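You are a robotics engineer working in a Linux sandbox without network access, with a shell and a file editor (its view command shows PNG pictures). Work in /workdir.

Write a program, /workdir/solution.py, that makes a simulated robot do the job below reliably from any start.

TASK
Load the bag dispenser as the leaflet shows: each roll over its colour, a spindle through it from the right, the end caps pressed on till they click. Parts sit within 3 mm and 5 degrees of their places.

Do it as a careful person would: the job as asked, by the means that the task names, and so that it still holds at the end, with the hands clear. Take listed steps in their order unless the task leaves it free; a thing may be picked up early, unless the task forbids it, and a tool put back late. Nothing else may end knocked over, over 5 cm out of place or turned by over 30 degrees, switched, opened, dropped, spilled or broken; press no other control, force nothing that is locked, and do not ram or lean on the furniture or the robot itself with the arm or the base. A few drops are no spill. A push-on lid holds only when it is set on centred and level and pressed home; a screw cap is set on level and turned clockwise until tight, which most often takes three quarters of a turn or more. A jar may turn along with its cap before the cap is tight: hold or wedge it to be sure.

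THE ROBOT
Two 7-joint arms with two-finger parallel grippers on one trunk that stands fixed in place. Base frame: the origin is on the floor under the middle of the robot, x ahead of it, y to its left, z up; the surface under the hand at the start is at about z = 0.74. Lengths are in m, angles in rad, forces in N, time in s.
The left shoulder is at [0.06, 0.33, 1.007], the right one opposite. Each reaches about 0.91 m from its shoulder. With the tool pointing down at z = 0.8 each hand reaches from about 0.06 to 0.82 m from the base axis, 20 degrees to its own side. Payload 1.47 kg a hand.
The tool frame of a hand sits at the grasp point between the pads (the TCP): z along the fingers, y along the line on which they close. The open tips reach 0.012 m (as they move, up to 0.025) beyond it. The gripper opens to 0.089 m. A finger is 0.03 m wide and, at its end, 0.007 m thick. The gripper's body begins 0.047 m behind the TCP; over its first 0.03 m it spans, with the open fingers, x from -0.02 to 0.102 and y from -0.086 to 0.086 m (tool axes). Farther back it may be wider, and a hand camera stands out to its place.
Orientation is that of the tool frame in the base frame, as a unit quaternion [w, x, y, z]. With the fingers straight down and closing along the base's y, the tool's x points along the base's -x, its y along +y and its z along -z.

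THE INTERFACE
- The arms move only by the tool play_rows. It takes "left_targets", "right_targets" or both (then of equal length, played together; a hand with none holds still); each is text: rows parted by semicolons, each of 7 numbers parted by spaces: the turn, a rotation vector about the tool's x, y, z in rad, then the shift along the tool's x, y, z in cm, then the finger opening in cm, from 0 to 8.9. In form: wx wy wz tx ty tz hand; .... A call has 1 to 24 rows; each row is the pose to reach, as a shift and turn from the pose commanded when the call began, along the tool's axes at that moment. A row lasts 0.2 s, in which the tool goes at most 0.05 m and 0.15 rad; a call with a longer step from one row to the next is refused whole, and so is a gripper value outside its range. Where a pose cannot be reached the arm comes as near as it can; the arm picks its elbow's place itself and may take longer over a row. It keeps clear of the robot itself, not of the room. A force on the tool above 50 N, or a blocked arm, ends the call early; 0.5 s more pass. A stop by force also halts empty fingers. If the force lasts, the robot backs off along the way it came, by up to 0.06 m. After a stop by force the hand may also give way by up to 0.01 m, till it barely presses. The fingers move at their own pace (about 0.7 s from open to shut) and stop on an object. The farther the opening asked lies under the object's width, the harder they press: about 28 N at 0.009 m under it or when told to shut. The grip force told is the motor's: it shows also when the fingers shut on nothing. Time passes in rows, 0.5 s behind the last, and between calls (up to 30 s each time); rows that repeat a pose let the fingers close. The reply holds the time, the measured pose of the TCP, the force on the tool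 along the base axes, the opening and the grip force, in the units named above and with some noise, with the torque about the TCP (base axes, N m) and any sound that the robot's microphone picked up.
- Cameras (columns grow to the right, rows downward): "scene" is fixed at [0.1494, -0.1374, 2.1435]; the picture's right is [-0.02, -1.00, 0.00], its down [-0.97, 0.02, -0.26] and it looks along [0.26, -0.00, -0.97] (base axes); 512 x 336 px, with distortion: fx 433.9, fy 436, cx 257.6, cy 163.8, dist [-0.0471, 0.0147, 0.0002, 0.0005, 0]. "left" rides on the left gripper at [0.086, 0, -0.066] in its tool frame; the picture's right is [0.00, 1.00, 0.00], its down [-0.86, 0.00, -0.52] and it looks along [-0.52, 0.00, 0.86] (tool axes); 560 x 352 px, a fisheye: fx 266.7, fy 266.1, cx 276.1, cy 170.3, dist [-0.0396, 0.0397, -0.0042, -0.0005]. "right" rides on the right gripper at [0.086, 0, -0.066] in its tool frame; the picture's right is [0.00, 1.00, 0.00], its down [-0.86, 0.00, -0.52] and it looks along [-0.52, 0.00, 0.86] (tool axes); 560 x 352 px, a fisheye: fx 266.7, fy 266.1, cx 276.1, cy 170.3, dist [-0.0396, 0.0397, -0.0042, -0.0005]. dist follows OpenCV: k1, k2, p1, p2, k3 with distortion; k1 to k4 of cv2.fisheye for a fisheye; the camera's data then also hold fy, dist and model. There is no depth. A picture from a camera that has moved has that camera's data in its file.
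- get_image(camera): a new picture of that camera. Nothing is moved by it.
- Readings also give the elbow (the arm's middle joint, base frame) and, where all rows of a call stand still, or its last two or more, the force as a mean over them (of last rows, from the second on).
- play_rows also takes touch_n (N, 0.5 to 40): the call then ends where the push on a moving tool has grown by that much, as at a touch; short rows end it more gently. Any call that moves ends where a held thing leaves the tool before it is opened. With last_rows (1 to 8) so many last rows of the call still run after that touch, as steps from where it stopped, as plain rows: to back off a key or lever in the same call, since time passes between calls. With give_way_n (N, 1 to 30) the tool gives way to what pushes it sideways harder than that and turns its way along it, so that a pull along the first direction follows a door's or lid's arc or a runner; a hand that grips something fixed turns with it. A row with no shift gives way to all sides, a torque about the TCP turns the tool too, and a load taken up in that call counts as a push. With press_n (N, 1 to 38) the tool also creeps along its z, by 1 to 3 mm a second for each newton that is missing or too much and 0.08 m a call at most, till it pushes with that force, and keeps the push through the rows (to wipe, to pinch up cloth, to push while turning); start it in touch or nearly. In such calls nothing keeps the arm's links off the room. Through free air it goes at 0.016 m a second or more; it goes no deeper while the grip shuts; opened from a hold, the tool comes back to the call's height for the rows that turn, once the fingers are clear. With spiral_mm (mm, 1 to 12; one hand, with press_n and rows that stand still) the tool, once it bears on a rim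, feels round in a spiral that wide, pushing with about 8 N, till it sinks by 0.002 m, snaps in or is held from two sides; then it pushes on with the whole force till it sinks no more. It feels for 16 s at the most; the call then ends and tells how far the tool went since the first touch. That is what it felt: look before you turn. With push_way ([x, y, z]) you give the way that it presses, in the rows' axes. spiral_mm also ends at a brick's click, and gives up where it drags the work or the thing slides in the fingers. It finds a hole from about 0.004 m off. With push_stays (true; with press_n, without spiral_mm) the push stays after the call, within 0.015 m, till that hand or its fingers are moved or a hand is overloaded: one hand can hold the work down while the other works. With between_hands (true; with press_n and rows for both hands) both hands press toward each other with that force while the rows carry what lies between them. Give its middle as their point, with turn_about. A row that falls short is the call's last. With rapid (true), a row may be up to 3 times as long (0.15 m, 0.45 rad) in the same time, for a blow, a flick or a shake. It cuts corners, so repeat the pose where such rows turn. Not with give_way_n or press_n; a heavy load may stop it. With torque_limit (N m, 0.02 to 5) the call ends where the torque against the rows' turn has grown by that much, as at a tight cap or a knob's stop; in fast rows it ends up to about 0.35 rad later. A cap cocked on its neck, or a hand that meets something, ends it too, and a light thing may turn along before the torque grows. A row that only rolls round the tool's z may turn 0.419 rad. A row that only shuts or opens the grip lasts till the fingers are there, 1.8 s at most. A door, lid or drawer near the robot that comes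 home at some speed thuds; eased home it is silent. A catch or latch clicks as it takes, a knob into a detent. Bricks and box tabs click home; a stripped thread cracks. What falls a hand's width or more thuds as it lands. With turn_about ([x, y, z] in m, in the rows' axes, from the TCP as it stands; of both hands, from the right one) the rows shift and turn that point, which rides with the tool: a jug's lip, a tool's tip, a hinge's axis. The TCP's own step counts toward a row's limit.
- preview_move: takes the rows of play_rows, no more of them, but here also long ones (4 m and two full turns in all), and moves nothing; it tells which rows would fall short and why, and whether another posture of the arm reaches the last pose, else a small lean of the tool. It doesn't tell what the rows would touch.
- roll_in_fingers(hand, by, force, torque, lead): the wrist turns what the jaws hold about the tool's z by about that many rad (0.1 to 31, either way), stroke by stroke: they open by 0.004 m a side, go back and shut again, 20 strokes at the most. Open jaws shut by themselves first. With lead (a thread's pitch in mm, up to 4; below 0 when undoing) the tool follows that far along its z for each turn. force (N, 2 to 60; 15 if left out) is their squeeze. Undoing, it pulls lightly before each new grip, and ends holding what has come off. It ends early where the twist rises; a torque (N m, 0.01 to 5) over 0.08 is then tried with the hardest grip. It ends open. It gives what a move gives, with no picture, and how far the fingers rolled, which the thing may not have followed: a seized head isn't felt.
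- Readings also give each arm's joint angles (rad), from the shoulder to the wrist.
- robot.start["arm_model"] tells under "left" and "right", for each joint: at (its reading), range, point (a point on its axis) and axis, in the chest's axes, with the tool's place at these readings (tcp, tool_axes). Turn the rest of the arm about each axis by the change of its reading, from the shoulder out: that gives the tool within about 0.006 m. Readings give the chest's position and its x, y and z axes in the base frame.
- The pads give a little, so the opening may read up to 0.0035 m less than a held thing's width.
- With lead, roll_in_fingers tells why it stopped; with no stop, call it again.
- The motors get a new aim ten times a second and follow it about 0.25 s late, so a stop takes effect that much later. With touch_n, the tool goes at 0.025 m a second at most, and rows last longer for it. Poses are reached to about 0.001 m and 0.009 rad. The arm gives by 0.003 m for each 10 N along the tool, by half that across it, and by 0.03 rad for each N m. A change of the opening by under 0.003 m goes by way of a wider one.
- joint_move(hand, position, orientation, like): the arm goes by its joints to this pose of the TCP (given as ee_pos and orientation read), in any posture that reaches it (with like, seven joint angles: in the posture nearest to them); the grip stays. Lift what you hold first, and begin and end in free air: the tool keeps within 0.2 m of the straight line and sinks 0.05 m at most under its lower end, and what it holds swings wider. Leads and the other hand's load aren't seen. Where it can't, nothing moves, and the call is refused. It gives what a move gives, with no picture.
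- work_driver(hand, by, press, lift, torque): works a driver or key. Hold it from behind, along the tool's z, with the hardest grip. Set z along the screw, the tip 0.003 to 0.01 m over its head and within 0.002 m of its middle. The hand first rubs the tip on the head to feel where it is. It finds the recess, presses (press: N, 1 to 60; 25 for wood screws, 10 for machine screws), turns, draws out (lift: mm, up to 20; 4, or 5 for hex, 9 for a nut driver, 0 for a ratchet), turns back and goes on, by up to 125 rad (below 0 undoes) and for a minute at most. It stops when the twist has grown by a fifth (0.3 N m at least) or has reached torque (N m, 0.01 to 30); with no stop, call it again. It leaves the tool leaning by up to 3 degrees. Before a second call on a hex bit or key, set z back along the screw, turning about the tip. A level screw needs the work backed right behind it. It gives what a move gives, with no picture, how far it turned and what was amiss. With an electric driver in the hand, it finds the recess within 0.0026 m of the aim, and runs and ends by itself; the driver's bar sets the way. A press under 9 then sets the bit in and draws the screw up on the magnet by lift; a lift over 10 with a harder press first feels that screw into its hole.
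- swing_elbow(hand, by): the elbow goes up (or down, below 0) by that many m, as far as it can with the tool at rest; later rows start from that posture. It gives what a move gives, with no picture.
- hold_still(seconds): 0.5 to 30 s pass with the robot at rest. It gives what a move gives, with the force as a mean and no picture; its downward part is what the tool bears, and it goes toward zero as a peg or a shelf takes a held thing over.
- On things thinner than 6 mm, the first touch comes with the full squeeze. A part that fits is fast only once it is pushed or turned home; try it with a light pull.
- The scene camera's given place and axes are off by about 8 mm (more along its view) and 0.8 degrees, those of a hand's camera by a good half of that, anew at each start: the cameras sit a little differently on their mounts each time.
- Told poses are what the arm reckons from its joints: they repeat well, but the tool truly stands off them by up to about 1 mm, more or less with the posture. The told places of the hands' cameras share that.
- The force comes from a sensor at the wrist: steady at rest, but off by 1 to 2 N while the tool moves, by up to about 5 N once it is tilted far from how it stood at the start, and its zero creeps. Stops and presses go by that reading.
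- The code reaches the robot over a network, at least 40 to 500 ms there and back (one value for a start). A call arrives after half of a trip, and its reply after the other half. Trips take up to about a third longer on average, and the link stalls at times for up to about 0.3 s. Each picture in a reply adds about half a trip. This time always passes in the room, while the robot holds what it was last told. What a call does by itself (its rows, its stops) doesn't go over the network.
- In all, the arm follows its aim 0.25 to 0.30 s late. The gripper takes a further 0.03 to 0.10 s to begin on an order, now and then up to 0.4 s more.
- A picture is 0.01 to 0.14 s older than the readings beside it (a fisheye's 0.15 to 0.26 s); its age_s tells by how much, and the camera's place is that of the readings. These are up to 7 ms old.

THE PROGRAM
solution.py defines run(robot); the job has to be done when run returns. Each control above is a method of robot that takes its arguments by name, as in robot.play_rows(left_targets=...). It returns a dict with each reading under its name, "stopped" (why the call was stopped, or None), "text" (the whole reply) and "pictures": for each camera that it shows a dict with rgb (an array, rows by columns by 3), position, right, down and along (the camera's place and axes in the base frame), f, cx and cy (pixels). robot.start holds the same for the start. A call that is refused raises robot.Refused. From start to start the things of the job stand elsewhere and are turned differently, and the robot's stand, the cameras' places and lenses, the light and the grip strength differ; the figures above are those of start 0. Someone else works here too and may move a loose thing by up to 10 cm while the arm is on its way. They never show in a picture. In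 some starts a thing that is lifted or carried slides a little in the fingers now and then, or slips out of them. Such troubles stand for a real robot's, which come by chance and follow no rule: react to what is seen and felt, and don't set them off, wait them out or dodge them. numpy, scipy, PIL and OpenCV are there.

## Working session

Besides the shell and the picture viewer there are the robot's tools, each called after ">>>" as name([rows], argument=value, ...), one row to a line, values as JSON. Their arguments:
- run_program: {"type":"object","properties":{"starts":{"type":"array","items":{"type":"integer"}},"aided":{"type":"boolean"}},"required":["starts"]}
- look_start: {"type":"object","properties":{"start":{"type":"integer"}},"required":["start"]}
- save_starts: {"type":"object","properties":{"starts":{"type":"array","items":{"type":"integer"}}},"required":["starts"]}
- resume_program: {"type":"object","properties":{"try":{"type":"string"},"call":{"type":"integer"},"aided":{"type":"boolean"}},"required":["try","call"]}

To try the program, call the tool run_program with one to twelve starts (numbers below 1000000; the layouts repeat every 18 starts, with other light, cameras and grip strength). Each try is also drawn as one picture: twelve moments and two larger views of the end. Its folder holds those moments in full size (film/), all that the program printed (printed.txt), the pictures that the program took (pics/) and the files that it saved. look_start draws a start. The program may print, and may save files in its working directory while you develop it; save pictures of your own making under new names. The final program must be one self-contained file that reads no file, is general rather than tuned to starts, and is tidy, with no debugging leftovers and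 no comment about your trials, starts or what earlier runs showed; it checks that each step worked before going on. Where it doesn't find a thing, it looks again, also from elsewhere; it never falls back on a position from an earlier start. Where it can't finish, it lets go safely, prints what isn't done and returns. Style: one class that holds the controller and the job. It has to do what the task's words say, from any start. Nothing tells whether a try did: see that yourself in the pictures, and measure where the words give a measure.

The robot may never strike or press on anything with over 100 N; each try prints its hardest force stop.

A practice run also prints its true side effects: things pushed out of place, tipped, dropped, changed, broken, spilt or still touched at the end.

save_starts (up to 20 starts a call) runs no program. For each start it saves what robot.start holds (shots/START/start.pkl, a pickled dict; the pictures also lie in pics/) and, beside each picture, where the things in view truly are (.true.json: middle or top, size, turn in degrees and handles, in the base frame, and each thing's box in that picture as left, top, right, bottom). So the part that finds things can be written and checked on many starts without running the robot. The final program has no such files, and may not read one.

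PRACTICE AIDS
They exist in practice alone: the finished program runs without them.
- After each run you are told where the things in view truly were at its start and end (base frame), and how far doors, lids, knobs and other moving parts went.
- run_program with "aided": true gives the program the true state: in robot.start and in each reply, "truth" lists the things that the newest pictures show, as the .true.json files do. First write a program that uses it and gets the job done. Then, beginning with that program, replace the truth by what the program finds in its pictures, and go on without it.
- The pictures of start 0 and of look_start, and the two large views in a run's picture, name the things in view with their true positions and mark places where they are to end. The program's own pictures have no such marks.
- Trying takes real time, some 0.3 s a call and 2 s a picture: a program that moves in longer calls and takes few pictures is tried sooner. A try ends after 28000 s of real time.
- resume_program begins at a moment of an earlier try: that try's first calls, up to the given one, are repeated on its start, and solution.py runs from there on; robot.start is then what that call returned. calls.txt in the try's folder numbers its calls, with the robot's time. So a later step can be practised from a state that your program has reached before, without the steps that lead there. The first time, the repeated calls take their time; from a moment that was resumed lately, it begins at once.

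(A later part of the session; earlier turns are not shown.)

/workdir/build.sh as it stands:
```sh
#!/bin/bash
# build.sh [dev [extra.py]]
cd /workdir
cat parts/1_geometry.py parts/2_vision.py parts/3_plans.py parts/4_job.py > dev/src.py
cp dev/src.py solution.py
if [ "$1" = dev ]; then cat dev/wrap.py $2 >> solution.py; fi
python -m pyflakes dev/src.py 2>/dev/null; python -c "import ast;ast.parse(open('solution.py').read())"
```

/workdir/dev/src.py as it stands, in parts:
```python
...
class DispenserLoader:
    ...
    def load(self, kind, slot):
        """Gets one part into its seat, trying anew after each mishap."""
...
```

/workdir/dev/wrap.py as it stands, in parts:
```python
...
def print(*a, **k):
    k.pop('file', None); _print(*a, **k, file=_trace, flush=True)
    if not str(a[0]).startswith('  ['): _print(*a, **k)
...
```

>>> run_program(starts=[100,101,102,103,104,105,106,107,108])

```text
start 100: the program ran to its end; ended at 621 s after 342 calls; force stops 0; side effects: none; picture: runs/021_start100/film.png
truly, at the start (base frame, m): green bag roll middle [0.599, 0.206, 0.769], turned 27.0 degrees; spindle middle [0.565, -0.329, 0.761], turned -19.0 degrees; black bag roll middle [0.46, 0.136, 0.769], turned 27.0 degrees; spindle middle [0.622, -0.348, 0.761], turned -19.0 degrees; blue bag roll middle [0.529, 0.171, 0.769], turned 27.0 degrees; spindle middle [0.678, -0.367, 0.761], turned 162.0 degrees; end cap middle [0.419, -0.068, 0.753], turned 118.0 degrees; end cap middle [0.539, 0.034, 0.753], turned 91.0 degrees; end cap middle [0.618, 0.014, 0.753], turned 81.0 degrees; spindle rest middle [0.624, -0.341, 0.752], turned -109.0 degrees; roll board middle [0.529, 0.171, 0.744], turned -63.0 degrees
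truly, at the end (base frame, m): green bag roll middle [0.533, -0.126, 0.797], turned 0.0 degrees; spindle middle [0.532, -0.13, 0.797], turned 180.0 degrees; black bag roll middle [0.61, -0.125, 0.797], turned 1.0 degrees; spindle middle [0.689, -0.13, 0.797], turned 0.0 degrees; blue bag roll middle [0.688, -0.125, 0.797], turned -179.0 degrees; spindle middle [0.61, -0.13, 0.797], turned 0.0 degrees; end cap middle [0.689, -0.036, 0.797], turned 180.0 degrees; end cap middle [0.532, -0.036, 0.797], turned 180.0 degrees; end cap middle [0.611, -0.036, 0.797], turned 0.0 degrees; yellow cloth middle [0.422, 0.636, 0.757], its own corners [[0.341, 0.663, 0.741], [0.358, 0.583, 0.741], [0.539, 0.588, 0.741], [0.394, 0.71, 0.769]], 28% lying open; squeegee strip middle [0.575, -0.565, 0.747], turned -2.0 degrees; hair comb middle [0.575, -0.61, 0.754], turned 2.0 degrees; pink cloth middle [0.592, 0.638, 0.759], its own corners [[0.525, 0.697, 0.741], [0.584, 0.651, 0.741], [0.613, 0.52, 0.741], [0.551, 0.695, 0.753]], 22% lying open; spindle rest middle [0.623, -0.341, 0.752], turned -108.0 degrees; front castor middle [0.702, -0.559, 0.747], turned 3.0 degrees; sole plate middle [0.615, -0.726, 0.747], turned -180.0 degrees
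The dispenser is loaded.

start 101: the program ran to its end; ended at 627 s after 354 calls; force stops 0; side effects: none; picture: runs/021_start101/film.png
truly, at the start (base frame, m): green bag roll middle [0.603, 0.204, 0.769], turned -2.0 degrees; spindle middle [0.431, -0.368, 0.761], turned 13.0 degrees; black bag roll middle [0.447, 0.21, 0.769], turned -2.0 degrees; spindle middle [0.49, -0.355, 0.761], turned 13.0 degrees; blue bag roll middle [0.525, 0.207, 0.769], turned -2.0 degrees; spindle middle [0.547, -0.342, 0.761], turned -167.0 degrees; end cap middle [0.491, 0.018, 0.753], turned 94.0 degrees; end cap middle [0.538, 0.073, 0.753], turned 114.0 degrees; end cap middle [0.696, -0.071, 0.753], turned 57.0 degrees; roll board middle [0.525, 0.207, 0.744], turned -92.0 degrees; spindle rest middle [0.488, -0.348, 0.752], turned -77.0 degrees; pink cloth middle [0.542, 0.638, 0.759], its own corners [[0.475, 0.697, 0.741], [0.534, 0.651, 0.741], [0.563, 0.52, 0.741], [0.501, 0.695, 0.753]], 22% lying open; yellow cloth middle [0.372, 0.636, 0.757], its own corners [[0.291, 0.663, 0.741], [0.308, 0.583, 0.741], [0.489, 0.588, 0.741], [0.344, 0.71, 0.769]], 28% lying open
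truly, at the end (base frame, m): green bag roll middle [0.483, -0.125, 0.797], turned -180.0 degrees; spindle middle [0.483, -0.13, 0.797], turned 0.0 degrees; black bag roll middle [0.56, -0.126, 0.797], turned 0.0 degrees; spindle middle [0.639, -0.13, 0.797], turned 180.0 degrees; blue bag roll middle [0.638, -0.125, 0.797], turned 180.0 degrees; spindle middle [0.561, -0.13, 0.797], turned -180.0 degrees; end cap middle [0.483, -0.036, 0.797], turned 0.0 degrees; end cap middle [0.561, -0.036, 0.797], turned 180.0 degrees; end cap middle [0.639, -0.036, 0.797], turned 0.0 degrees; yellow cloth middle [0.372, 0.636, 0.757], its own corners [[0.291, 0.663, 0.741], [0.308, 0.583, 0.741], [0.489, 0.588, 0.741], [0.344, 0.71, 0.769]], 28% lying open; squeegee strip middle [0.525, -0.565, 0.747], turned -2.0 degrees; hair comb middle [0.525, -0.61, 0.754], turned 2.0 degrees; pink cloth middle [0.542, 0.638, 0.759], its own corners [[0.475, 0.697, 0.741], [0.534, 0.651, 0.741], [0.563, 0.52, 0.741], [0.501, 0.695, 0.753]], 22% lying open; spindle rest middle [0.488, -0.347, 0.752], turned -77.0 degrees; front castor middle [0.652, -0.559, 0.747], turned 3.0 degrees; front castor middle [0.65, -0.607, 0.747], turned -5.0 degrees
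The dispenser is loaded.

start 102: the program ran to its end; ended at 629 s after 339 calls; force stops 0; side effects: none; picture: runs/021_start102/film.png
truly, at the start (base frame, m): green bag roll middle [0.771, 0.128, 0.769], turned -7.0 degrees; spindle middle [0.432, -0.372, 0.761], turned 1.0 degrees; black bag roll middle [0.616, 0.147, 0.769], turned -7.0 degrees; spindle middle [0.492, -0.371, 0.761], turned 1.0 degrees; blue bag roll middle [0.693, 0.138, 0.769], turned -7.0 degrees; spindle middle [0.551, -0.37, 0.761], turned -179.0 degrees; end cap middle [0.612, 0.024, 0.753], turned 93.0 degrees; end cap middle [0.526, -0.065, 0.753], turned 95.0 degrees; end cap middle [0.66, -0.027, 0.753], turned 70.0 degrees; roll board middle [0.693, 0.138, 0.744], turned -97.0 degrees; spindle rest middle [0.491, -0.363, 0.752], turned -89.0 degrees
truly, at the end (base frame, m): green bag roll middle [0.532, -0.176, 0.797], turned 0.0 degrees; spindle middle [0.687, -0.18, 0.797], turned -180.0 degrees; black bag roll middle [0.611, -0.176, 0.797], turned -179.0 degrees; spindle middle [0.61, -0.18, 0.797], turned 180.0 degrees; blue bag roll middle [0.688, -0.175, 0.797], turned 0.0 degrees; spindle middle [0.533, -0.18, 0.797], turned 0.0 degrees; end cap middle [0.61, -0.086, 0.797], turned 179.0 degrees; end cap middle [0.533, -0.086, 0.797], turned 179.0 degrees; end cap middle [0.687, -0.086, 0.797], turned -180.0 degrees; yellow cloth middle [0.422, 0.586, 0.757], its own corners [[0.341, 0.613, 0.741], [0.358, 0.533, 0.741], [0.539, 0.538, 0.741], [0.394, 0.66, 0.769]], 28% lying open; spindle rest middle [0.491, -0.363, 0.752], turned -89.0 degrees; pink cloth middle [0.592, 0.588, 0.759], its own corners [[0.525, 0.647, 0.741], [0.584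, 0.601, 0.741], [0.613, 0.47, 0.741], [0.552, 0.645, 0.753]], 22% lying open; squeegee strip middle [0.575, -0.615, 0.747], turned -2.0 degrees; hair comb middle [0.575, -0.66, 0.754], turned 2.0 degrees; front castor middle [0.702, -0.609, 0.747], turned 3.0 degrees; front castor middle [0.7, -0.657, 0.747], turned -5.0 degrees
The dispenser is loaded.

start 103: the program ran to its end; ended at 713 s after 342 calls; force stops 0; side effects: none; picture: runs/021_start103/film.png
truly, at the start (base frame, m): green bag roll middle [0.716, 0.158, 0.769], turned 21.0 degrees; spindle middle [0.586, -0.492, 0.761], turned 3.0 degrees; black bag roll middle [0.57, 0.101, 0.769], turned 21.0 degrees; spindle middle [0.646, -0.489, 0.761], turned 3.0 degrees; blue bag roll middle [0.643, 0.129, 0.769], turned 21.0 degrees; spindle middle [0.705, -0.486, 0.761], turned -177.0 degrees; end cap middle [0.417, -0.092, 0.753], turned 59.0 degrees; end cap middle [0.588, -0.01, 0.753], turned 92.0 degrees; end cap middle [0.547, -0.074, 0.753], turned 124.0 degrees; roll board middle [0.643, 0.129, 0.744], turned -69.0 degrees
truly, at the end (base frame, m): green bag roll middle [0.533, -0.176, 0.797], turned 0.0 degrees; spindle middle [0.533, -0.18, 0.797], turned -180.0 degrees; black bag roll middle [0.611, -0.175, 0.797], turned -180.0 degrees; spindle middle [0.61, -0.18, 0.797], turned 0.0 degrees; blue bag roll middle [0.689, -0.175, 0.797], turned 0.0 degrees; spindle middle [0.688, -0.18, 0.797], turned 0.0 degrees; end cap middle [0.688, -0.086, 0.797], turned 180.0 degrees; end cap middle [0.61, -0.086, 0.797], turned 180.0 degrees; end cap middle [0.533, -0.086, 0.797], turned 179.0 degrees; yellow cloth middle [0.422, 0.586, 0.757], its own corners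 [[0.341, 0.613, 0.741], [0.358, 0.533, 0.741], [0.539, 0.538, 0.741], [0.394, 0.66, 0.769]], 28% lying open; pink cloth middle [0.592, 0.588, 0.759], its own corners [[0.525, 0.647, 0.741], [0.584, 0.601, 0.741], [0.613, 0.47, 0.741], [0.552, 0.645, 0.753]], 22% lying open; squeegee strip middle [0.575, -0.615, 0.747], turned -2.0 degrees; hair comb middle [0.575, -0.66, 0.754], turned 2.0 degrees; spindle rest middle [0.645, -0.481, 0.752], turned -87.0 degrees; front castor middle [0.702, -0.609, 0.747], turned 3.0 degrees; front castor middle [0.7, -0.657, 0.747], turned -5.0 degrees
The dispenser is loaded.

start 104: the program ran to its end; ended at 762 s after 362 calls; force stops 0; side effects: none; picture: runs/021_start104/film.png
truly, at the start (base frame, m): green bag roll middle [0.678, 0.146, 0.769], turned -4.0 degrees; spindle middle [0.458, -0.383, 0.761], turned 39.0 degrees; black bag roll middle [0.522, 0.156, 0.769], turned -4.0 degrees; spindle middle [0.505, -0.345, 0.761], turned 39.0 degrees; blue bag roll middle [0.6, 0.151, 0.769], turned -4.0 degrees; spindle middle [0.55, -0.307, 0.761], turned -141.0 degrees; end cap middle [0.493, 0.018, 0.753], turned 54.0 degrees; end cap middle [0.426, -0.057, 0.753], turned 89.0 degrees; end cap middle [0.651, 0.013, 0.753], turned 103.0 degrees; spindle rest middle [0.499, -0.339, 0.752], turned -51.0 degrees; roll board middle [0.6, 0.151, 0.744], turned -94.0 degrees; dispenser leaflet middle [0.812, -0.192, 0.873], turned -95.0 degrees
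truly, at the end (base frame, m): green bag roll middle [0.483, -0.125, 0.797], turned 0.0 degrees; spindle middle [0.483, -0.13, 0.797], turned 180.0 degrees; black bag roll middle [0.561, -0.125, 0.797], turned 0.0 degrees; spindle middle [0.561, -0.13, 0.797], turned 0.0 degrees; blue bag roll middle [0.639, -0.126, 0.797], turned -180.0 degrees; spindle middle [0.638, -0.13, 0.797], turned 180.0 degrees; end cap middle [0.483, -0.036, 0.797], turned 180.0 degrees; end cap middle [0.638, -0.036, 0.797], turned 180.0 degrees; end cap middle [0.561, -0.036, 0.797], turned 0.0 degrees; yellow cloth middle [0.372, 0.636, 0.757], its own corners [[0.291, 0.663, 0.741], [0.308, 0.583, 0.741], [0.489, 0.588, 0.741], [0.344, 0.71, 0.769]], 28% lying open; squeegee strip middle [0.525, -0.565, 0.747], turned -2.0 degrees; hair comb middle [0.525, -0.61, 0.754], turned 2.0 degrees; pink cloth middle [0.542, 0.638, 0.759], its own corners [[0.475, 0.697, 0.741], [0.534, 0.651, 0.741], [0.563, 0.52, 0.741], [0.501, 0.695, 0.753]], 22% lying open; spindle rest middle [0.499, -0.339, 0.752], turned -50.0 degrees; front castor middle [0.652, -0.559, 0.747], turned 3.0 degrees; front castor middle [0.65, -0.607, 0.747], turned -5.0 degrees
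The dispenser is loaded.

start 105: the program ran to its end; ended at 693 s after 366 calls; force stops 0; side effects: none; picture: runs/021_start105/film.png
truly, at the start (base frame, m): green bag roll middle [0.742, 0.215, 0.769], turned 0.0 degrees; spindle middle [0.57, -0.362, 0.761], turned 21.0 degrees; black bag roll middle [0.586, 0.213, 0.769], turned 0.0 degrees; spindle middle [0.626, -0.34, 0.761], turned 21.0 degrees; blue bag roll middle [0.664, 0.214, 0.769], turned 0.0 degrees; spindle middle [0.681, -0.32, 0.761], turned -159.0 degrees; end cap middle [0.512, 0.038, 0.753], turned 108.0 degrees; end cap middle [0.565, 0.067, 0.753], turned 114.0 degrees; end cap middle [0.781, -0.021, 0.753], turned 62.0 degrees
truly, at the end (base frame, m): green bag roll middle [0.533, -0.075, 0.797], turned 1.0 degrees; spindle middle [0.533, -0.08, 0.797], turned 0.0 degrees; black bag roll middle [0.611, -0.075, 0.797], turned 0.0 degrees; spindle middle [0.611, -0.08, 0.797], turned 0.0 degrees; blue bag roll middle [0.688, -0.075, 0.797], turned -179.0 degrees; spindle middle [0.689, -0.08, 0.797], turned 0.0 degrees; end cap middle [0.689, 0.014, 0.797], turned 0.0 degrees; end cap middle [0.533, 0.014, 0.797], turned 0.0 degrees; end cap middle [0.611, 0.014, 0.797], turned 0.0 degrees; yellow cloth middle [0.422, 0.686, 0.757], its own corners [[0.341, 0.713, 0.741], [0.358, 0.633, 0.741], [0.539, 0.638, 0.741], [0.394, 0.76, 0.769]], 28% lying open; hair comb middle [0.575, -0.56, 0.754], turned 2.0 degrees; squeegee strip middle [0.575, -0.515, 0.747], turned -2.0 degrees; pink cloth middle [0.592, 0.688, 0.759], its own corners [[0.525, 0.747, 0.741], [0.584, 0.701, 0.741], [0.613, 0.57, 0.741], [0.551, 0.745, 0.753]], 22% lying open;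 sole plate middle [0.615, -0.676, 0.747], turned -180.0 degrees; spindle rest middle [0.623, -0.333, 0.752], turned -69.0 degrees; front castor middle [0.702, -0.509, 0.747], turned 3.0 degrees
The dispenser is loaded.

start 106: the program ran to its end; ended at 1237 s after 659 calls; force stops 0; side effects: none; picture: runs/021_start106/film.png
truly, at the start (base frame, m): green bag roll middle [0.66, 0.144, 0.769], turned -11.0 degrees; spindle middle [0.413, -0.374, 0.761], turned 27.0 degrees; black bag roll middle [0.507, 0.175, 0.769], turned -11.0 degrees; spindle middle [0.466, -0.347, 0.761], turned 27.0 degrees; blue bag roll middle [0.584, 0.159, 0.769], turned -11.0 degrees; spindle middle [0.518, -0.32, 0.761], turned -153.0 degrees; end cap middle [0.4, -0.037, 0.753], turned 68.0 degrees; end cap middle [0.475, 0.041, 0.753], turned 121.0 degrees; end cap middle [0.665, 0.003, 0.753], turned 87.0 degrees; roll board middle [0.584, 0.159, 0.744], turned -101.0 degrees; spindle rest middle [0.462, -0.34, 0.752], turned -63.0 degrees
truly, at the end (base frame, m): green bag roll middle [0.963, 0.123, 0.764], turned 177.0 degrees; spindle middle [0.411, -0.374, 0.761], turned 27.0 degrees; black bag roll middle [0.56, -0.126, 0.797], turned 0.0 degrees; spindle middle [0.559, -0.13, 0.797], turned -180.0 degrees; blue bag roll middle [0.639, -0.125, 0.797], turned 180.0 degrees; spindle middle [0.638, -0.13, 0.797], turned 0.0 degrees; end cap middle [0.4, -0.037, 0.753], turned 68.0 degrees; end cap middle [0.559, -0.036, 0.797], turned -180.0 degrees; end cap middle [0.638, -0.036, 0.797], turned 0.0 degrees; yellow cloth middle [0.372, 0.636, 0.757], its own corners [[0.291, 0.663, 0.741], [0.308, 0.583, 0.741], [0.489, 0.588, 0.741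], [0.344, 0.71, 0.769]], 28% lying open; squeegee strip middle [0.525, -0.565, 0.747], turned -2.0 degrees; hair comb middle [0.525, -0.61, 0.754], turned 2.0 degrees; pink cloth middle [0.542, 0.638, 0.759], its own corners [[0.475, 0.697, 0.741], [0.534, 0.651, 0.741], [0.563, 0.52, 0.741], [0.501, 0.695, 0.753]], 22% lying open; spindle rest middle [0.461, -0.341, 0.752], turned -63.0 degrees; front castor middle [0.652, -0.559, 0.747], turned 3.0 degrees; front castor middle [0.65, -0.607, 0.747], turned -5.0 degrees
Trying again: the roll slipped out of the left hand.
No roll was found that can be taken.
No roll was found that can be taken.
Not done, or not seen in its place: front roll, front spindle, front cap.

start 107: the program ran to its end; ended at 599 s after 333 calls; force stops 0; side effects: none; picture: runs/021_start107/film.png
truly, at the start (base frame, m): green bag roll middle [0.652, 0.258, 0.769], turned 21.0 degrees; spindle middle [0.385, -0.322, 0.761], turned 0.0 degrees; black bag roll middle [0.507, 0.201, 0.769], turned 21.0 degrees; spindle middle [0.445, -0.322, 0.761], turned 0.0 degrees; blue bag roll middle [0.58, 0.229, 0.769], turned 21.0 degrees; spindle middle [0.504, -0.323, 0.761], turned 180.0 degrees; end cap middle [0.404, -0.031, 0.753], turned 127.0 degrees; end cap middle [0.593, 0.034, 0.753], turned 122.0 degrees; end cap middle [0.509, 0.089, 0.753], turned 62.0 degrees; yellow cloth middle [0.372, 0.685, 0.757], its own corners [[0.292, 0.713, 0.741], [0.308, 0.633, 0.741], [0.49, 0.638, 0.741], [0.344, 0.76, 0.769]], 28% lying open; spindle rest middle [0.445, -0.315, 0.752], turned -90.0 degrees; dispenser leaflet middle [0.794, -0.133, 0.873], turned -88.0 degrees; pink cloth middle [0.542, 0.688,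 0.759], its own corners [[0.475, 0.747, 0.741], [0.534, 0.701, 0.741], [0.563, 0.569, 0.741], [0.502, 0.745, 0.753]], 22% lying open; roll board middle [0.58, 0.229, 0.744], turned -69.0 degrees
truly, at the end (base frame, m): green bag roll middle [0.482, -0.076, 0.797], turned 0.0 degrees; spindle middle [0.638, -0.081, 0.797], turned 0.0 degrees; black bag roll middle [0.561, -0.076, 0.797], turned 0.0 degrees; spindle middle [0.561, -0.081, 0.797], turned 0.0 degrees; blue bag roll middle [0.639, -0.076, 0.797], turned -180.0 degrees; spindle middle [0.483, -0.081, 0.797], turned 0.0 degrees; end cap middle [0.639, 0.014, 0.797], turned 179.0 degrees; end cap middle [0.561, 0.014, 0.797], turned 3.0 degrees; end cap middle [0.483, 0.014, 0.797], turned 180.0 degrees; hair comb middle [0.525, -0.56, 0.754], turned 2.0 degrees; squeegee strip middle [0.525, -0.515, 0.747], turned -2.0 degrees; yellow cloth middle [0.372, 0.685, 0.757], its own corners [[0.292, 0.713, 0.741], [0.308, 0.633, 0.741], [0.49, 0.638, 0.741], [0.344, 0.76, 0.769]], 28% lying open; spindle rest middle [0.445, -0.315, 0.752], turned -90.0 degrees; pink cloth middle [0.542, 0.688, 0.759], its own corners [[0.475, 0.747, 0.741], [0.534, 0.701, 0.741], [0.563, 0.569, 0.741], [0.502, 0.745, 0.753]], 22% lying open; sole plate middle [0.565, -0.676, 0.747], turned -180.0 degrees; front castor middle [0.652, -0.509, 0.747], turned 3.0 degrees
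The dispenser is loaded.

start 108: the program ran to its end; ended at 2296 s after 1038 calls; force stops 0; side effects: none; picture: runs/021_start108/film.png
truly, at the start (base frame, m): green bag roll middle [0.682, 0.132, 0.769], turned -15.0 degrees; spindle middle [0.395, -0.456, 0.761], turned 6.0 degrees; black bag roll middle [0.531, 0.173, 0.769], turned -15.0 degrees; spindle middle [0.455, -0.45, 0.761], turned 6.0 degrees; blue bag roll middle [0.606, 0.152, 0.769], turned -15.0 degrees; spindle middle [0.513, -0.444, 0.761], turned -174.0 degrees; end cap middle [0.483, 0.013, 0.753], turned 53.0 degrees; end cap middle [0.501, -0.081, 0.753], turned 92.0 degrees; end cap middle [0.529, 0.038, 0.753], turned 80.0 degrees; roll board middle [0.606, 0.152, 0.744], turned -105.0 degrees
truly, at the end (base frame, m): green bag roll middle [0.482, -0.176, 0.797], turned 1.0 degrees; spindle middle [0.638, -0.181, 0.797], turned 0.0 degrees; black bag roll middle [0.561, -0.175, 0.797], turned 0.0 degrees; spindle middle [0.482, -0.181, 0.797], turned -180.0 degrees; blue bag roll middle [0.638, -0.176, 0.797], turned 180.0 degrees; spindle middle [0.561, -0.181, 0.797], turned -180.0 degrees; end cap middle [0.481, -0.086, 0.797], turned -180.0 degrees; end cap middle [0.484, -0.078, 0.75], turned 49.0 degrees; end cap middle [0.561, -0.086, 0.797], turned 0.0 degrees; yellow cloth middle [0.372, 0.585, 0.757], its own corners [[0.292, 0.613, 0.741], [0.308, 0.533, 0.741], [0.49, 0.538, 0.741], [0.344, 0.66, 0.769]], 28% lying open; spindle rest middle [0.454, -0.442, 0.752], turned -84.0 degrees; pink cloth middle [0.542, 0.588, 0.759], its own corners [[0.475, 0.647, 0.741], [0.534, 0.601, 0.741], [0.563, 0.469, 0.741], [0.502, 0.645, 0.753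]], 22% lying open; squeegee strip middle [0.525, -0.615, 0.747], turned -2.0 degrees; hair comb middle [0.525, -0.66, 0.754], turned 2.0 degrees; front castor middle [0.652, -0.609, 0.747], turned 3.0 degrees; front castor middle [0.65, -0.657, 0.747], turned -5.0 degrees
Trying again: the cap slipped out of the right hand.
No cap was found that can be taken.
No cap was found that can be taken.
Not done, or not seen in its place: back cap.
```

```bash
cd /workdir && ls runs/021_start108 runs/021_start108/pics | head -12; ls runs/021_start108/pics | wc -l; head -3 runs/021_start108/calls.txt | cut -c1-250; grep -n -i "left the tool\|stopped" runs/021_start108/calls.txt runs/021_start106/calls.txt | head | cut -c1-250; cd dev; cat > t41.py <<'EOF'
import glob,pickle,numpy as np
np.set_printoptions(precision=0,suppress=True,linewidth=200)
for d in sorted(glob.glob('/workdir/runs/0*')):
    try: L=pickle.load(open(d+'/log.pkl','rb'))
    except Exception: continue
    for i,(n,k,r) in enumerate(L):
        if n=='play_rows' and not isinstance(r,str) and 'left the tool' in str(r['stopped']):
            h='left' if 'left_targets' in k else 'right'; w=L[i-1][2].get(h+'_width') or L[i-2][2].get(h+'_width')
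            p=np.array(r[h+'_ee_pos'])*1000
            def rolls(j): return {t['name'][:5]:np.array(t['centre'])*1000 for t in L[j][2].get('truth',[]) if 'bag roll' in t['name']} if not isinstance(L[j][2],str) else {}
            a=rolls(i-1); b={}
            for j in range(i+1,min(i+8,len(L))): b.update(rolls(j))
            mv=[(c,a[c],b[c]) for c in a if c in b and np.linalg.norm(a[c]-b[c])>8]
            bd=[np.array(t['centre'][:2])*1000 for j in range(i) if not isinstance(L[j][2],str) for t in L[j][2].get('truth',[]) if t['name']=='roll board'][:1]
            print(d[-11:],i,h,round(w*1000),p,'board',*bd,*[f'{c} {x}->{y}' for c,x,y in mv])
EOF
python t41.py
```

```text
runs/021_start108:
calls.txt
film
film.png
pics
printed.txt
solution.py

runs/021_start108/pics:
000_left.json
000_left.png
000_right.json
842
1 4.1 s play_rows
2 6.2 s play_rows
3 6.5 s get_imageTraceback (most recent call last):
  File "/workdir/dev/t41.py", line 6, in <module>
    for i,(n,k,r) in enumerate(L):
          ^^^^^^^
ValueError: too many values to unpack (expected 3)
```

View /workdir/runs/021_start108/film.png

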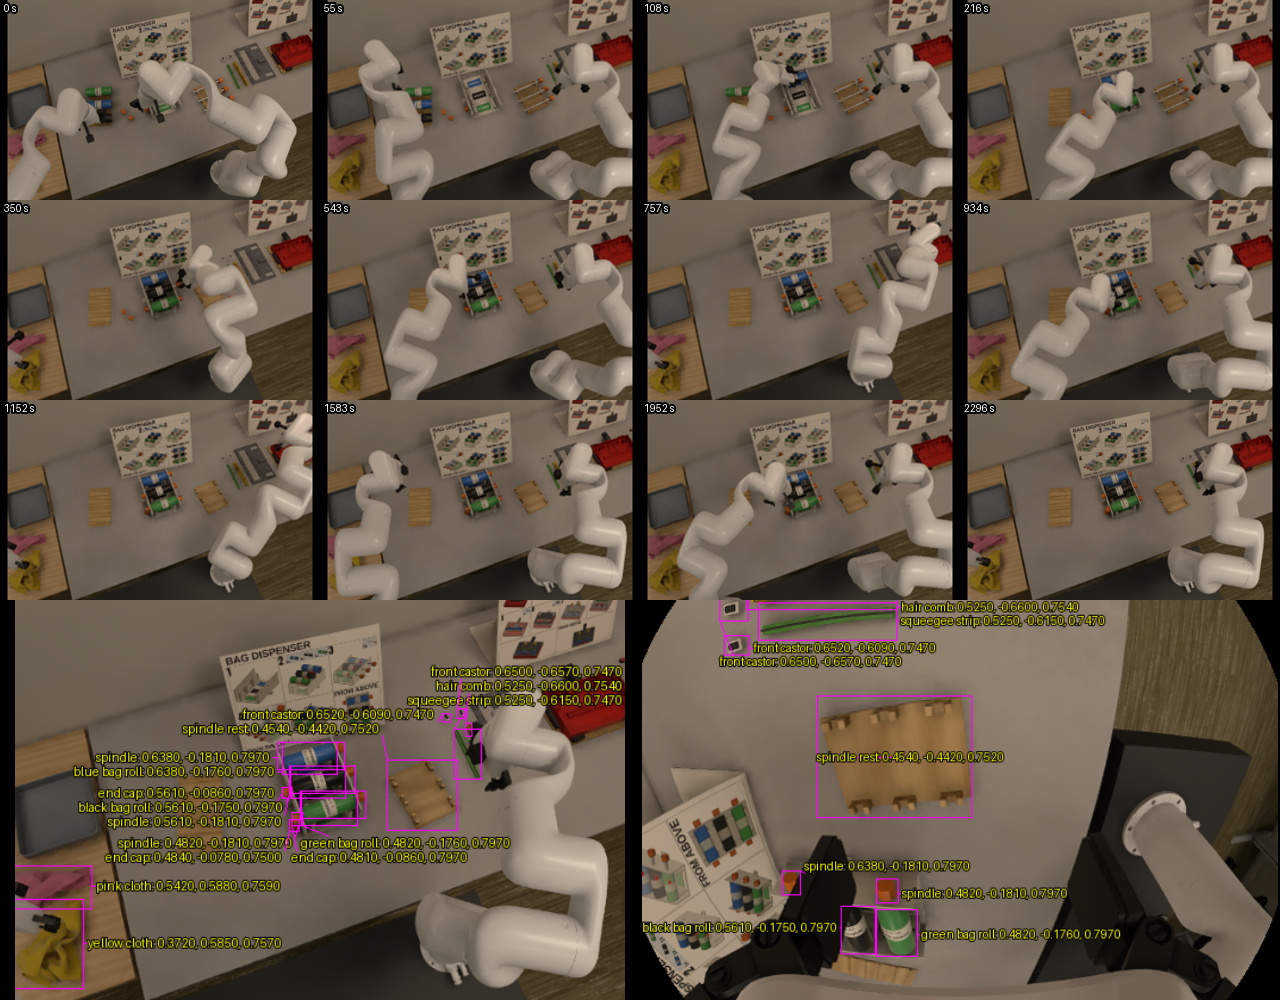

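```bash
cd /workdir/dev && sed -i 's/    for i,(n,k,r) in enumerate(L):/    if len(L[-1])!=3 or len(L[0])!=3: continue\n    for i,(n,k,r) in enumerate(L):/' t41.py && python t41.py 2>&1 | tail -30; cat t32.py | head -30; ls ../shots | head -30
```

```text
009_start19 39 left 47 [532. 137. 879.] board [487. 236.] blue  [486. 236. 769.]->[489. 225. 769.]
009_start19 52 left 47 [522. 159. 880.] board [487. 236.]
013_start27 76 left 47 [ 560. -126.  860.] board [493. 200.]
013_start29 103 left 47 [587. 154. 880.] board [525. 207.] green [604. 204. 769.]->[526. 194. 769.]
017_start56 120 left 47 [606.  -0. 880.] board [596. 113.] green [675. 102. 769.]->[549.  68. 769.]
020_start67 107 left 47 [662.  87. 880.] board [643. 129.] green [715. 157. 769.]->[990. 104. 764.]
020_start71 40 left 47 [592. 164. 880.] board [580. 229.]
# planner over the logged layouts
from rp import *
import os
for d in sorted(glob.glob('/workdir/runs/01[345]*')):
    run=os.path.basename(d)
    if run in('015_start30','015_start32'): continue
    J=setup(run); T={}
    for l in J.R.log[:40]:
        if isinstance(l[2],str): continue
        for t in l[2].get('truth',[]):
            if 'bag roll' in t['name'] and 'centre' in t: T.setdefault(t['name'].split()[0],t)
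    J.loose=[true_part(t) for t in T.values()]; out=[]
    for slot in SLOTS[::-1]:
        c=J.colours[slot]; part=next(p for p in J.loose if p.colour==c); h=J.hands['left']
        for hh in J.hands.values(): hh.aim=J.tool(hh)
        t=time.process_time(); g,cost=J.best_grasp(h,part,J.seats(h,'roll',slot)); t=time.process_time()-t
        if g:
            goal=J.best_goal(h,g,J.seats(h,'roll',slot),J.obstacles(but=part))[0]; Tt=goal.pose@inv(g.grip)
            out.append(f"{c} c{cost:.1f} tilt {np.degrees(np.arcsin(g.tilt)):.0f}>{np.degrees(np.arcsin(goal.pose[2,1])):.0f} z{np.round(Tt[:3,2]*100).astype(int)} {t:.1f}s")
        else: out.append(c+' none')
        J.loose=[p for p in J.loose if p is not part]; J.seated['roll',slot]=make_part('roll',c,seat_pose(J.dispenser,'roll',slot))
    print(run,' | '.join(out))
0
1
10
11
12
13
14
15
16
17
2
3
4
5
6
7
8
9
```

```bash
cd /workdir && cp solution.py dev/solution_021.py && ./build.sh dev && echo ok
```

```text
ok
```

>>> run_program(starts=[108], aided=true)

```text
start 108: the program ran to its end; ended at 707 s after 354 calls; force stops 0; side effects: none; picture: runs/022_start108/film.png
truly, at the start (base frame, m): green bag roll middle [0.682, 0.132, 0.769], turned -15.0 degrees; spindle middle [0.395, -0.456, 0.761], turned 6.0 degrees; black bag roll middle [0.531, 0.173, 0.769], turned -15.0 degrees; spindle middle [0.455, -0.45, 0.761], turned 6.0 degrees; blue bag roll middle [0.606, 0.152, 0.769], turned -15.0 degrees; spindle middle [0.513, -0.444, 0.761], turned -174.0 degrees; end cap middle [0.483, 0.013, 0.753], turned 53.0 degrees; end cap middle [0.501, -0.081, 0.753], turned 92.0 degrees; end cap middle [0.529, 0.038, 0.753], turned 80.0 degrees; roll board middle [0.606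, 0.152, 0.744], turned -105.0 degrees
truly, at the end (base frame, m): green bag roll middle [0.482, -0.177, 0.797], turned 0.0 degrees; spindle middle [0.639, -0.181, 0.797], turned 0.0 degrees; black bag roll middle [0.56, -0.176, 0.797], turned 0.0 degrees; spindle middle [0.482, -0.181, 0.797], turned -180.0 degrees; blue bag roll middle [0.638, -0.176, 0.797], turned 180.0 degrees; spindle middle [0.56, -0.181, 0.797], turned 180.0 degrees; end cap middle [0.482, -0.087, 0.797], turned -180.0 degrees; end cap middle [0.639, -0.086, 0.797], turned -180.0 degrees; end cap middle [0.56, -0.086, 0.797], turned 180.0 degrees; yellow cloth middle [0.372, 0.585, 0.757], its own corners [[0.292, 0.613, 0.741], [0.308, 0.533, 0.741], [0.49, 0.538, 0.741], [0.344, 0.66, 0.769]], 28% lying open; spindle rest middle [0.454, -0.442, 0.752], turned -84.0 degrees; pink cloth middle [0.542, 0.588, 0.759], its own corners [[0.475, 0.647, 0.741], [0.534, 0.601, 0.741], [0.563, 0.469, 0.741], [0.502, 0.645, 0.753]], 22% lying open; squeegee strip middle [0.525, -0.615, 0.747], turned -2.0 degrees; hair comb middle [0.525, -0.66, 0.754], turned 2.0 degrees; front castor middle [0.652, -0.609, 0.747], turned 3.0 degrees; front castor middle [0.65, -0.657, 0.747], turned -5.0 degrees
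The dispenser is loaded.
calls 355 pictures 97 cpu 72
```

```bash
cd /workdir && ls && wc -l parts/* && cat build.sh && cat parts/1_geometry.py
```

```text
build.sh
dev
parts
pics
runs
shots
solution.py
start0
v
  217 parts/1_geometry.py
  352 parts/2_vision.py
   67 parts/3_plans.py
  825 parts/4_job.py
 1461 total
#!/bin/bash
# build.sh [dev [extra.py]]
cd /workdir
cat parts/1_geometry.py parts/2_vision.py parts/3_plans.py parts/4_job.py > dev/src.py
cp dev/src.py solution.py
if [ "$1" = dev ]; then cat dev/wrap.py $2 >> solution.py; fi
python -m pyflakes dev/src.py 2>/dev/null; python -c "import ast;ast.parse(open('solution.py').read())"
"""Loads the bag dispenser: each roll over its colour, a spindle through it from the right, a cap on from the left.

Lengths are in mm, angles in degrees unless said otherwise, and poses are 4 x 4 matrices in the base frame.
The dispenser's frame stands on the table under its middle, with x towards the back and y to the left.
A part's frame has x along its axis, towards a spindle's tip or a cap's bore, and a spindle's origin is in its knob.
"""
import contextlib
import functools
import itertools
from types import SimpleNamespace

import cv2
import numpy as np
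from numpy.linalg import inv, norm
from scipy import ndimage
from scipy.optimize import minimize, nnls
from scipy.spatial.transform import Rotation

TABLE_Z = 740
SLOTS = (-78, 0, 78)
LABEL_Z, AXIS_Z, HOLE_Z, WALL_TOP = 4.3, 57, 58.2, 80
WALL_INSIDE, WALL_OUTSIDE, HOLE_RADIUS = 74.5, 78.5, 5.1
KNOB_Y = 89
BAND = 16
SPINDLE_TIP, SHAFT_RADIUS = 179, 4
CAMERA_IN_TOOL = np.array([86., 0, -66])
USUAL_POSTURE = (0, -20, -25, 130, 0, 70)
UP = np.array([0., 0, 1])

# profile: (place along the axis, half the width); lean, shifts and depths: the grasps, the best first.
KINDS = {
    'roll': SimpleNamespace(profile=((-70, 22.5), (-69, 23.3), (69, 23.3), (70, 22.5)), sides=32, width=47, opening=64,
                            hand='left', lean=0, shifts=(0, -15, 15, -30, 30), depths=(16, 11, 6)),
    'spindle': SimpleNamespace(profile=((-10, 12), (-9, 13), (9, 13), (10, 12)), sides=8, width=26, opening=42,
                               hand='right', lean=20, shifts=(10, 8, 4, 0), depths=(8, 5, 3)),
    'cap': SimpleNamespace(profile=((-10, 11), (-8, 13), (9.4, 13), (10, 12.4)), sides=8, width=26, opening=40,
                           hand='left', lean=10, shifts=(10, 7, 13, 0, -7, -12), depths=(7, 4, 2)),
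}
ROLL_COLOURS = ('green', 'black', 'blue')
# Weights of red, green and blue under which a thing's outline is a step down, whatever lies behind it.
CONTRAST = {'orange': (1, -1.25, 0), 'green': (-0.6, 1, -0.6), 'blue': (-1.3, 0, 1), 'black': (0, -0.6, 0),
            'label': (-0.6, 0, 0)}


# ---------------------------------------------------------------- poses and solids

def shift(x=0, y=0, z=0):
    pose = np.eye(4)
    pose[:3, 3] = x, y, z
    return pose


def twist(step):
    """The pose for a shift and a rotation vector (rad)."""
    pose = shift(*step[:3])
    pose[:3, :3] = cv2.Rodrigues(np.array(step[3:6], float))[0]
    return pose


def turn(axis, angle):
    return twist(np.r_[0, 0, 0, np.eye(3)['xyz'.index(axis)] * np.radians(angle)])


def rotation_vector(pose):
    return Rotation.from_matrix(pose[:3, :3]).as_rotvec()


def apply(pose, points):
    return np.asarray(points, float) @ pose[:3, :3].T + pose[:3, 3]


def unit(vectors):
    return vectors / (norm(vectors, axis=-1, keepdims=True) + 1e-12)


def frame(origin, axis, up=UP):
    """The pose with x along the axis and z as near to up as can be."""
    pose = shift(*origin)
    side = unit(np.cross(up, axis))
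    pose[:3, :3] = np.column_stack([unit(axis), side, np.cross(unit(axis), side)])
    return pose


def tool_turn(heading, lean):
    """Fingers down, the camera looking towards the heading, and the fingers swung that way by the lean."""
    return turn('z', heading) @ turn('y', 180 - lean)


def difference(a, b):
    """How far apart two poses are: the distance and the angle."""
    return norm(a[:3, 3] - b[:3, 3]), np.degrees(norm(rotation_vector(inv(a) @ b)))


def mix(a, b, share):
    """The pose that share of the way from a to b."""
    step = inv(a) @ b
    return a @ twist(np.r_[step[:3, 3], rotation_vector(step)] * share)


def glide(start, goal, spin=0, step=40):
    """Poses along a straight line. The tool turns by spin about the vertical, and the rest by the shortest way."""
    rest = rotation_vector(inv(start) @ turn('z', -spin) @ goal)
    way = goal[:3, 3] - start[:3, 3]
    count = int(max(norm(way) / step, (abs(np.radians(spin)) + norm(rest)) / 0.14)) + 1
    poses = []
    for share in np.arange(1, count + 1) / count:
        poses.append(turn('z', spin * share) @ start @ twist(np.r_[0, 0, 0, rest * share]))
        poses[-1][:3, 3] = start[:3, 3] + way * share
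    return poses


def box(pose, x, y, z, rounded=False):
    """A solid between these bounds in the pose's frame; a rounded one is a cylinder along x."""
    bounds = np.sort([x, y, z]).astype(float)
    middle = pose @ shift(*bounds.mean(1))
    return SimpleNamespace(pose=middle, inverse=inv(middle), half=np.ptp(bounds, axis=1) / 2, rounded=rounded)


def clearance(points, solids):
    """The least distance from the points to the solids, up to 30; below zero if they meet."""
    least = 30.0
    middle = points.mean(0)
    extent = norm(points - middle, axis=1).max()
    for solid in solids:
        if norm(np.maximum(abs(apply(solid.inverse, middle)) - solid.half, 0)) - extent > least:
            continue
        local = apply(solid.inverse, points)
        beyond = abs(local) - solid.half
        if solid.rounded:
            beyond = np.c_[beyond[:, 0], np.hypot(local[:, 1], local[:, 2]) - solid.half[1]]
        least = min(least, (norm(np.maximum(beyond, 0), axis=1) + np.minimum(beyond.max(1), 0)).min())
        if least < 0:
            break
    return least


def hidden(eye, points, solids):
    """Which of the points lie behind one of the solids, seen from the eye."""
    blocked = np.zeros(len(points), bool)
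    for solid in solids:
        start = apply(solid.inverse, eye)
        way = apply(solid.inverse, points) - start + 1e-9
        first, second = (-solid.half - start) / way, (solid.half - start) / way
        enter, leave = np.minimum(first, second).max(1), np.maximum(first, second).min(1)
        blocked |= (enter < leave) & (enter > 0) & (enter < 0.99)
    return blocked


def skin(solid, spacing):
    """Points on a solid's surface."""
    steps = [np.linspace(-1, 1, int(2 * half / spacing) + 2) for half in solid.half]
    grid = np.stack(np.meshgrid(*steps), -1).reshape(-1, 3)
    grid = grid[abs(grid).max(1) == 1]
    if solid.rounded:
        grid[:, 1:] = unit(grid[:, 1:]) * abs(grid[:, 1:]).max(1, keepdims=True)
    return apply(solid.pose, grid * solid.half)


def fingertip(width):
    """How far the fingers reach beyond the TCP at this opening."""
    return np.sqrt(50 ** 2 - (width / 2 - 11) ** 2) - 25


def finger_solids(tool, width):
    tip, inside = fingertip(width), width / 2
    knuckle = np.array([0, inside + 8, tip - 42])
    elbow = np.array([0, np.interp(width, (0, 24, 55, 89), (48, 60, 72, 84)),
                      np.interp(width, (0, 24, 55, 89), (-42, -47, -57, -72))])
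    solids = []
    for side in (tool, tool @ turn('z', 180)):
        solids += [box(side, (-15.5, 15.5), (inside, inside + 7), (tip - 42, tip)),
                   box(side, (-12, 12), (inside + 7, inside + 13.5), (tip - 50, tip - 11)),
                   box(side @ frame(knuckle, elbow - knuckle), (0, norm(elbow - knuckle) + 5), (-9, 9), (-18, 8))]
    return solids


@functools.lru_cache(None)
def hand_points(width):
    """Points on the fingers, the gripper's body, its camera and the wrist, in the tool's frame."""
    tool = np.eye(4)
    body = [box(tool, (-24, 24), (-55, 55), (-85, -48)), box(tool, (-39, 39), (-55, 55), (-170, -85)),
            box(tool, (-58, -33), (-18, 18), (-125, -84)), box(tool, (75, 112), (-14, 14), (-104, -69)),
            box(turn('y', 90), (170, 290), (-50, 50), (-50, 50), rounded=True)]
    return np.vstack([skin(solid, 8) for solid in finger_solids(tool, width)] + [skin(solid, 18) for solid in body])


def dispenser_solids(dispenser):
    solids = [box(dispenser, (-118, 118), (-WALL_INSIDE, WALL_INSIDE), (0, 4.5))]
    for side in (dispenser, dispenser @ turn('z', 180)):
        solids += [box(side, (-118, 118), (WALL_INSIDE, WALL_OUTSIDE), (0, WALL_TOP)),
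                   box(side, (-10, 10), (WALL_OUTSIDE, 99), (0, 4)),
                   box(side, (-109, 109), (47, 57), (0, 33.5))]
        solids += [box(side, posts, (47, 57), (0, 58))
                   for posts in ((-109, -102.5), (-53.5, -24.5), (24.5, 53.5), (102.5, 109))]
    return solids


def make_part(kind, colour, pose):
    return SimpleNamespace(kind=kind, colour=colour, pose=pose, quality=0, misfit=np.inf)


def part_solids(part, margin=0):
    end, radius = np.max(KINDS[part.kind].profile, 0) + margin
    radius /= np.cos(np.pi / KINDS[part.kind].sides)
    solids = [box(part.pose, (-end, end), (-radius, radius), (-radius, radius), rounded=True)]
    if part.kind == 'spindle':
        shaft = (-SHAFT_RADIUS - margin, SHAFT_RADIUS + margin)
        solids.append(box(part.pose, (end, SPINDLE_TIP), shaft, shaft, rounded=True))
    return solids


def seat_pose(dispenser, kind, slot):
    """Where a part belongs."""
    y, yaw = {'roll': (0, -90), 'spindle': (-KNOB_Y, 90), 'cap': (KNOB_Y, -90)}[kind]
    return dispenser @ shift(slot, y, AXIS_Z) @ turn('z', yaw)
```

```bash
cd /workdir && cat parts/3_plans.py
```

```text
# ---------------------------------------------------------------- reach and grasps

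def posture(hand, tool):
    """How far the arm stretches for this pose of the tool, and about where its last joint then stands."""
    along = tool[:3, 2]
    out = tool[:3, 3] - 247 * along - hand.shoulder
    radial = unit(out - along * (out @ along))
    return norm(out - 76 * radial), hand.side * np.degrees(np.arctan2(radial @ tool[:3, 1], radial @ tool[:3, 0]))


def strain(hand, tool):
    """A cost that grows towards the limits of the arm and is infinite beyond them."""
    stretch, roll = posture(hand, tool)
    if not 200 < stretch < 638 or abs(roll) > 152 or tool[1, 3] * hand.side < -290:
        return np.inf
    return (max(0, stretch - 605) / 15) ** 2 + (max(0, abs(roll) - 125) / 15) ** 2


def tightness(gap):
    return np.inf if gap < 0.8 else max(0, 4 - gap) ** 2 / 3


def looking_pose(hand, target, heading, lean, distance, off_axis, swing):
    """The tool's pose at which its camera has the target so far away, and so far off the fingers' direction.
    The whole is swung about the target towards the shoulder, to spare the arm."""
    back = unit(np.cross(target - hand.shoulder, UP)) * np.radians(swing)
    tool = twist(np.r_[0, 0, 0, back]) @ tool_turn(heading, lean)
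    sight = apply(turn('y', -off_axis), distance * UP)
    return shift(*target - apply(tool, CAMERA_IN_TOOL + sight)) @ tool


def grasps(part, makeshift):
    """The ways to take a part, the cheapest first. Each has the tool's pose, and the grip: the part's pose in the tool.
    Makeshift ones, such as a roll by its end or a spindle by its shaft, only serve to lay it somewhere else.
    A roll should keep its tilt round its own axis, since it rolls back to the side that it lay on."""
    kind = KINDS[part.kind]
    if part.kind == 'roll':
        spins = [(0, frame(part.pose[:3, 3], part.pose[:3, 0]) @ turn('x', spin)) for spin in range(-40, 41, 10)]
    else:
        spins = [(abs(askew) / 8, part.pose @ turn('x', spin + askew))
                 for spin in range(0, 360, 45) for askew in (0, -8, 8, -16, 16)]
    holds, shifts, depths = [(kind.width, 0, 0)], kind.shifts, kind.depths
    if makeshift and part.kind == 'roll':
        shifts += (-45, 45, -58, 58)
    elif makeshift and part.kind == 'spindle':
        holds += [(2 * SHAFT_RADIUS, 0, x) for x in (55, 85, 115)]
    elif makeshift:
        holds, shifts, depths = holds + [(20, 90, 0)], shifts + (4, 17), depths + (-1, -3)
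    found = []
    for (width, heading, x), flipped, lean in itertools.product(holds, (0, 1), range(-80, 81, 10)):
        way = shift(x) @ tool_turn(heading, lean) @ turn('z', 180 * flipped)
        cost = abs(lean - kind.lean) / 15 + 3 * (width != kind.width)
        if part.kind == 'spindle' and (flipped or lean < kind.lean):
            cost += 6
        grips = [(cost + 0.5 * i + 0.7 * j, way @ shift(-along if flipped else along, 0, depth - fingertip(width)))
                 for i, along in enumerate(shifts) for j, depth in enumerate(depths)]
        grips = [(cost, inv(tool), tool) for cost, tool in grips]
        for askew, pose in spins:
            upward = (pose @ way)[2]
            if upward[2] < -0.57 and pose[2, 2] > -0.3:
                found += [SimpleNamespace(cost=cost + askew + 4 * abs(upward[1]), tool=pose @ tool, grip=grip,
                                          width=width, opening=width + kind.opening - kind.width,
                                          tilt=pose[2, 1] if part.kind == 'roll' else None)
                          for cost, grip, tool in grips]
    return sorted(found, key=lambda grasp: grasp.cost)
```

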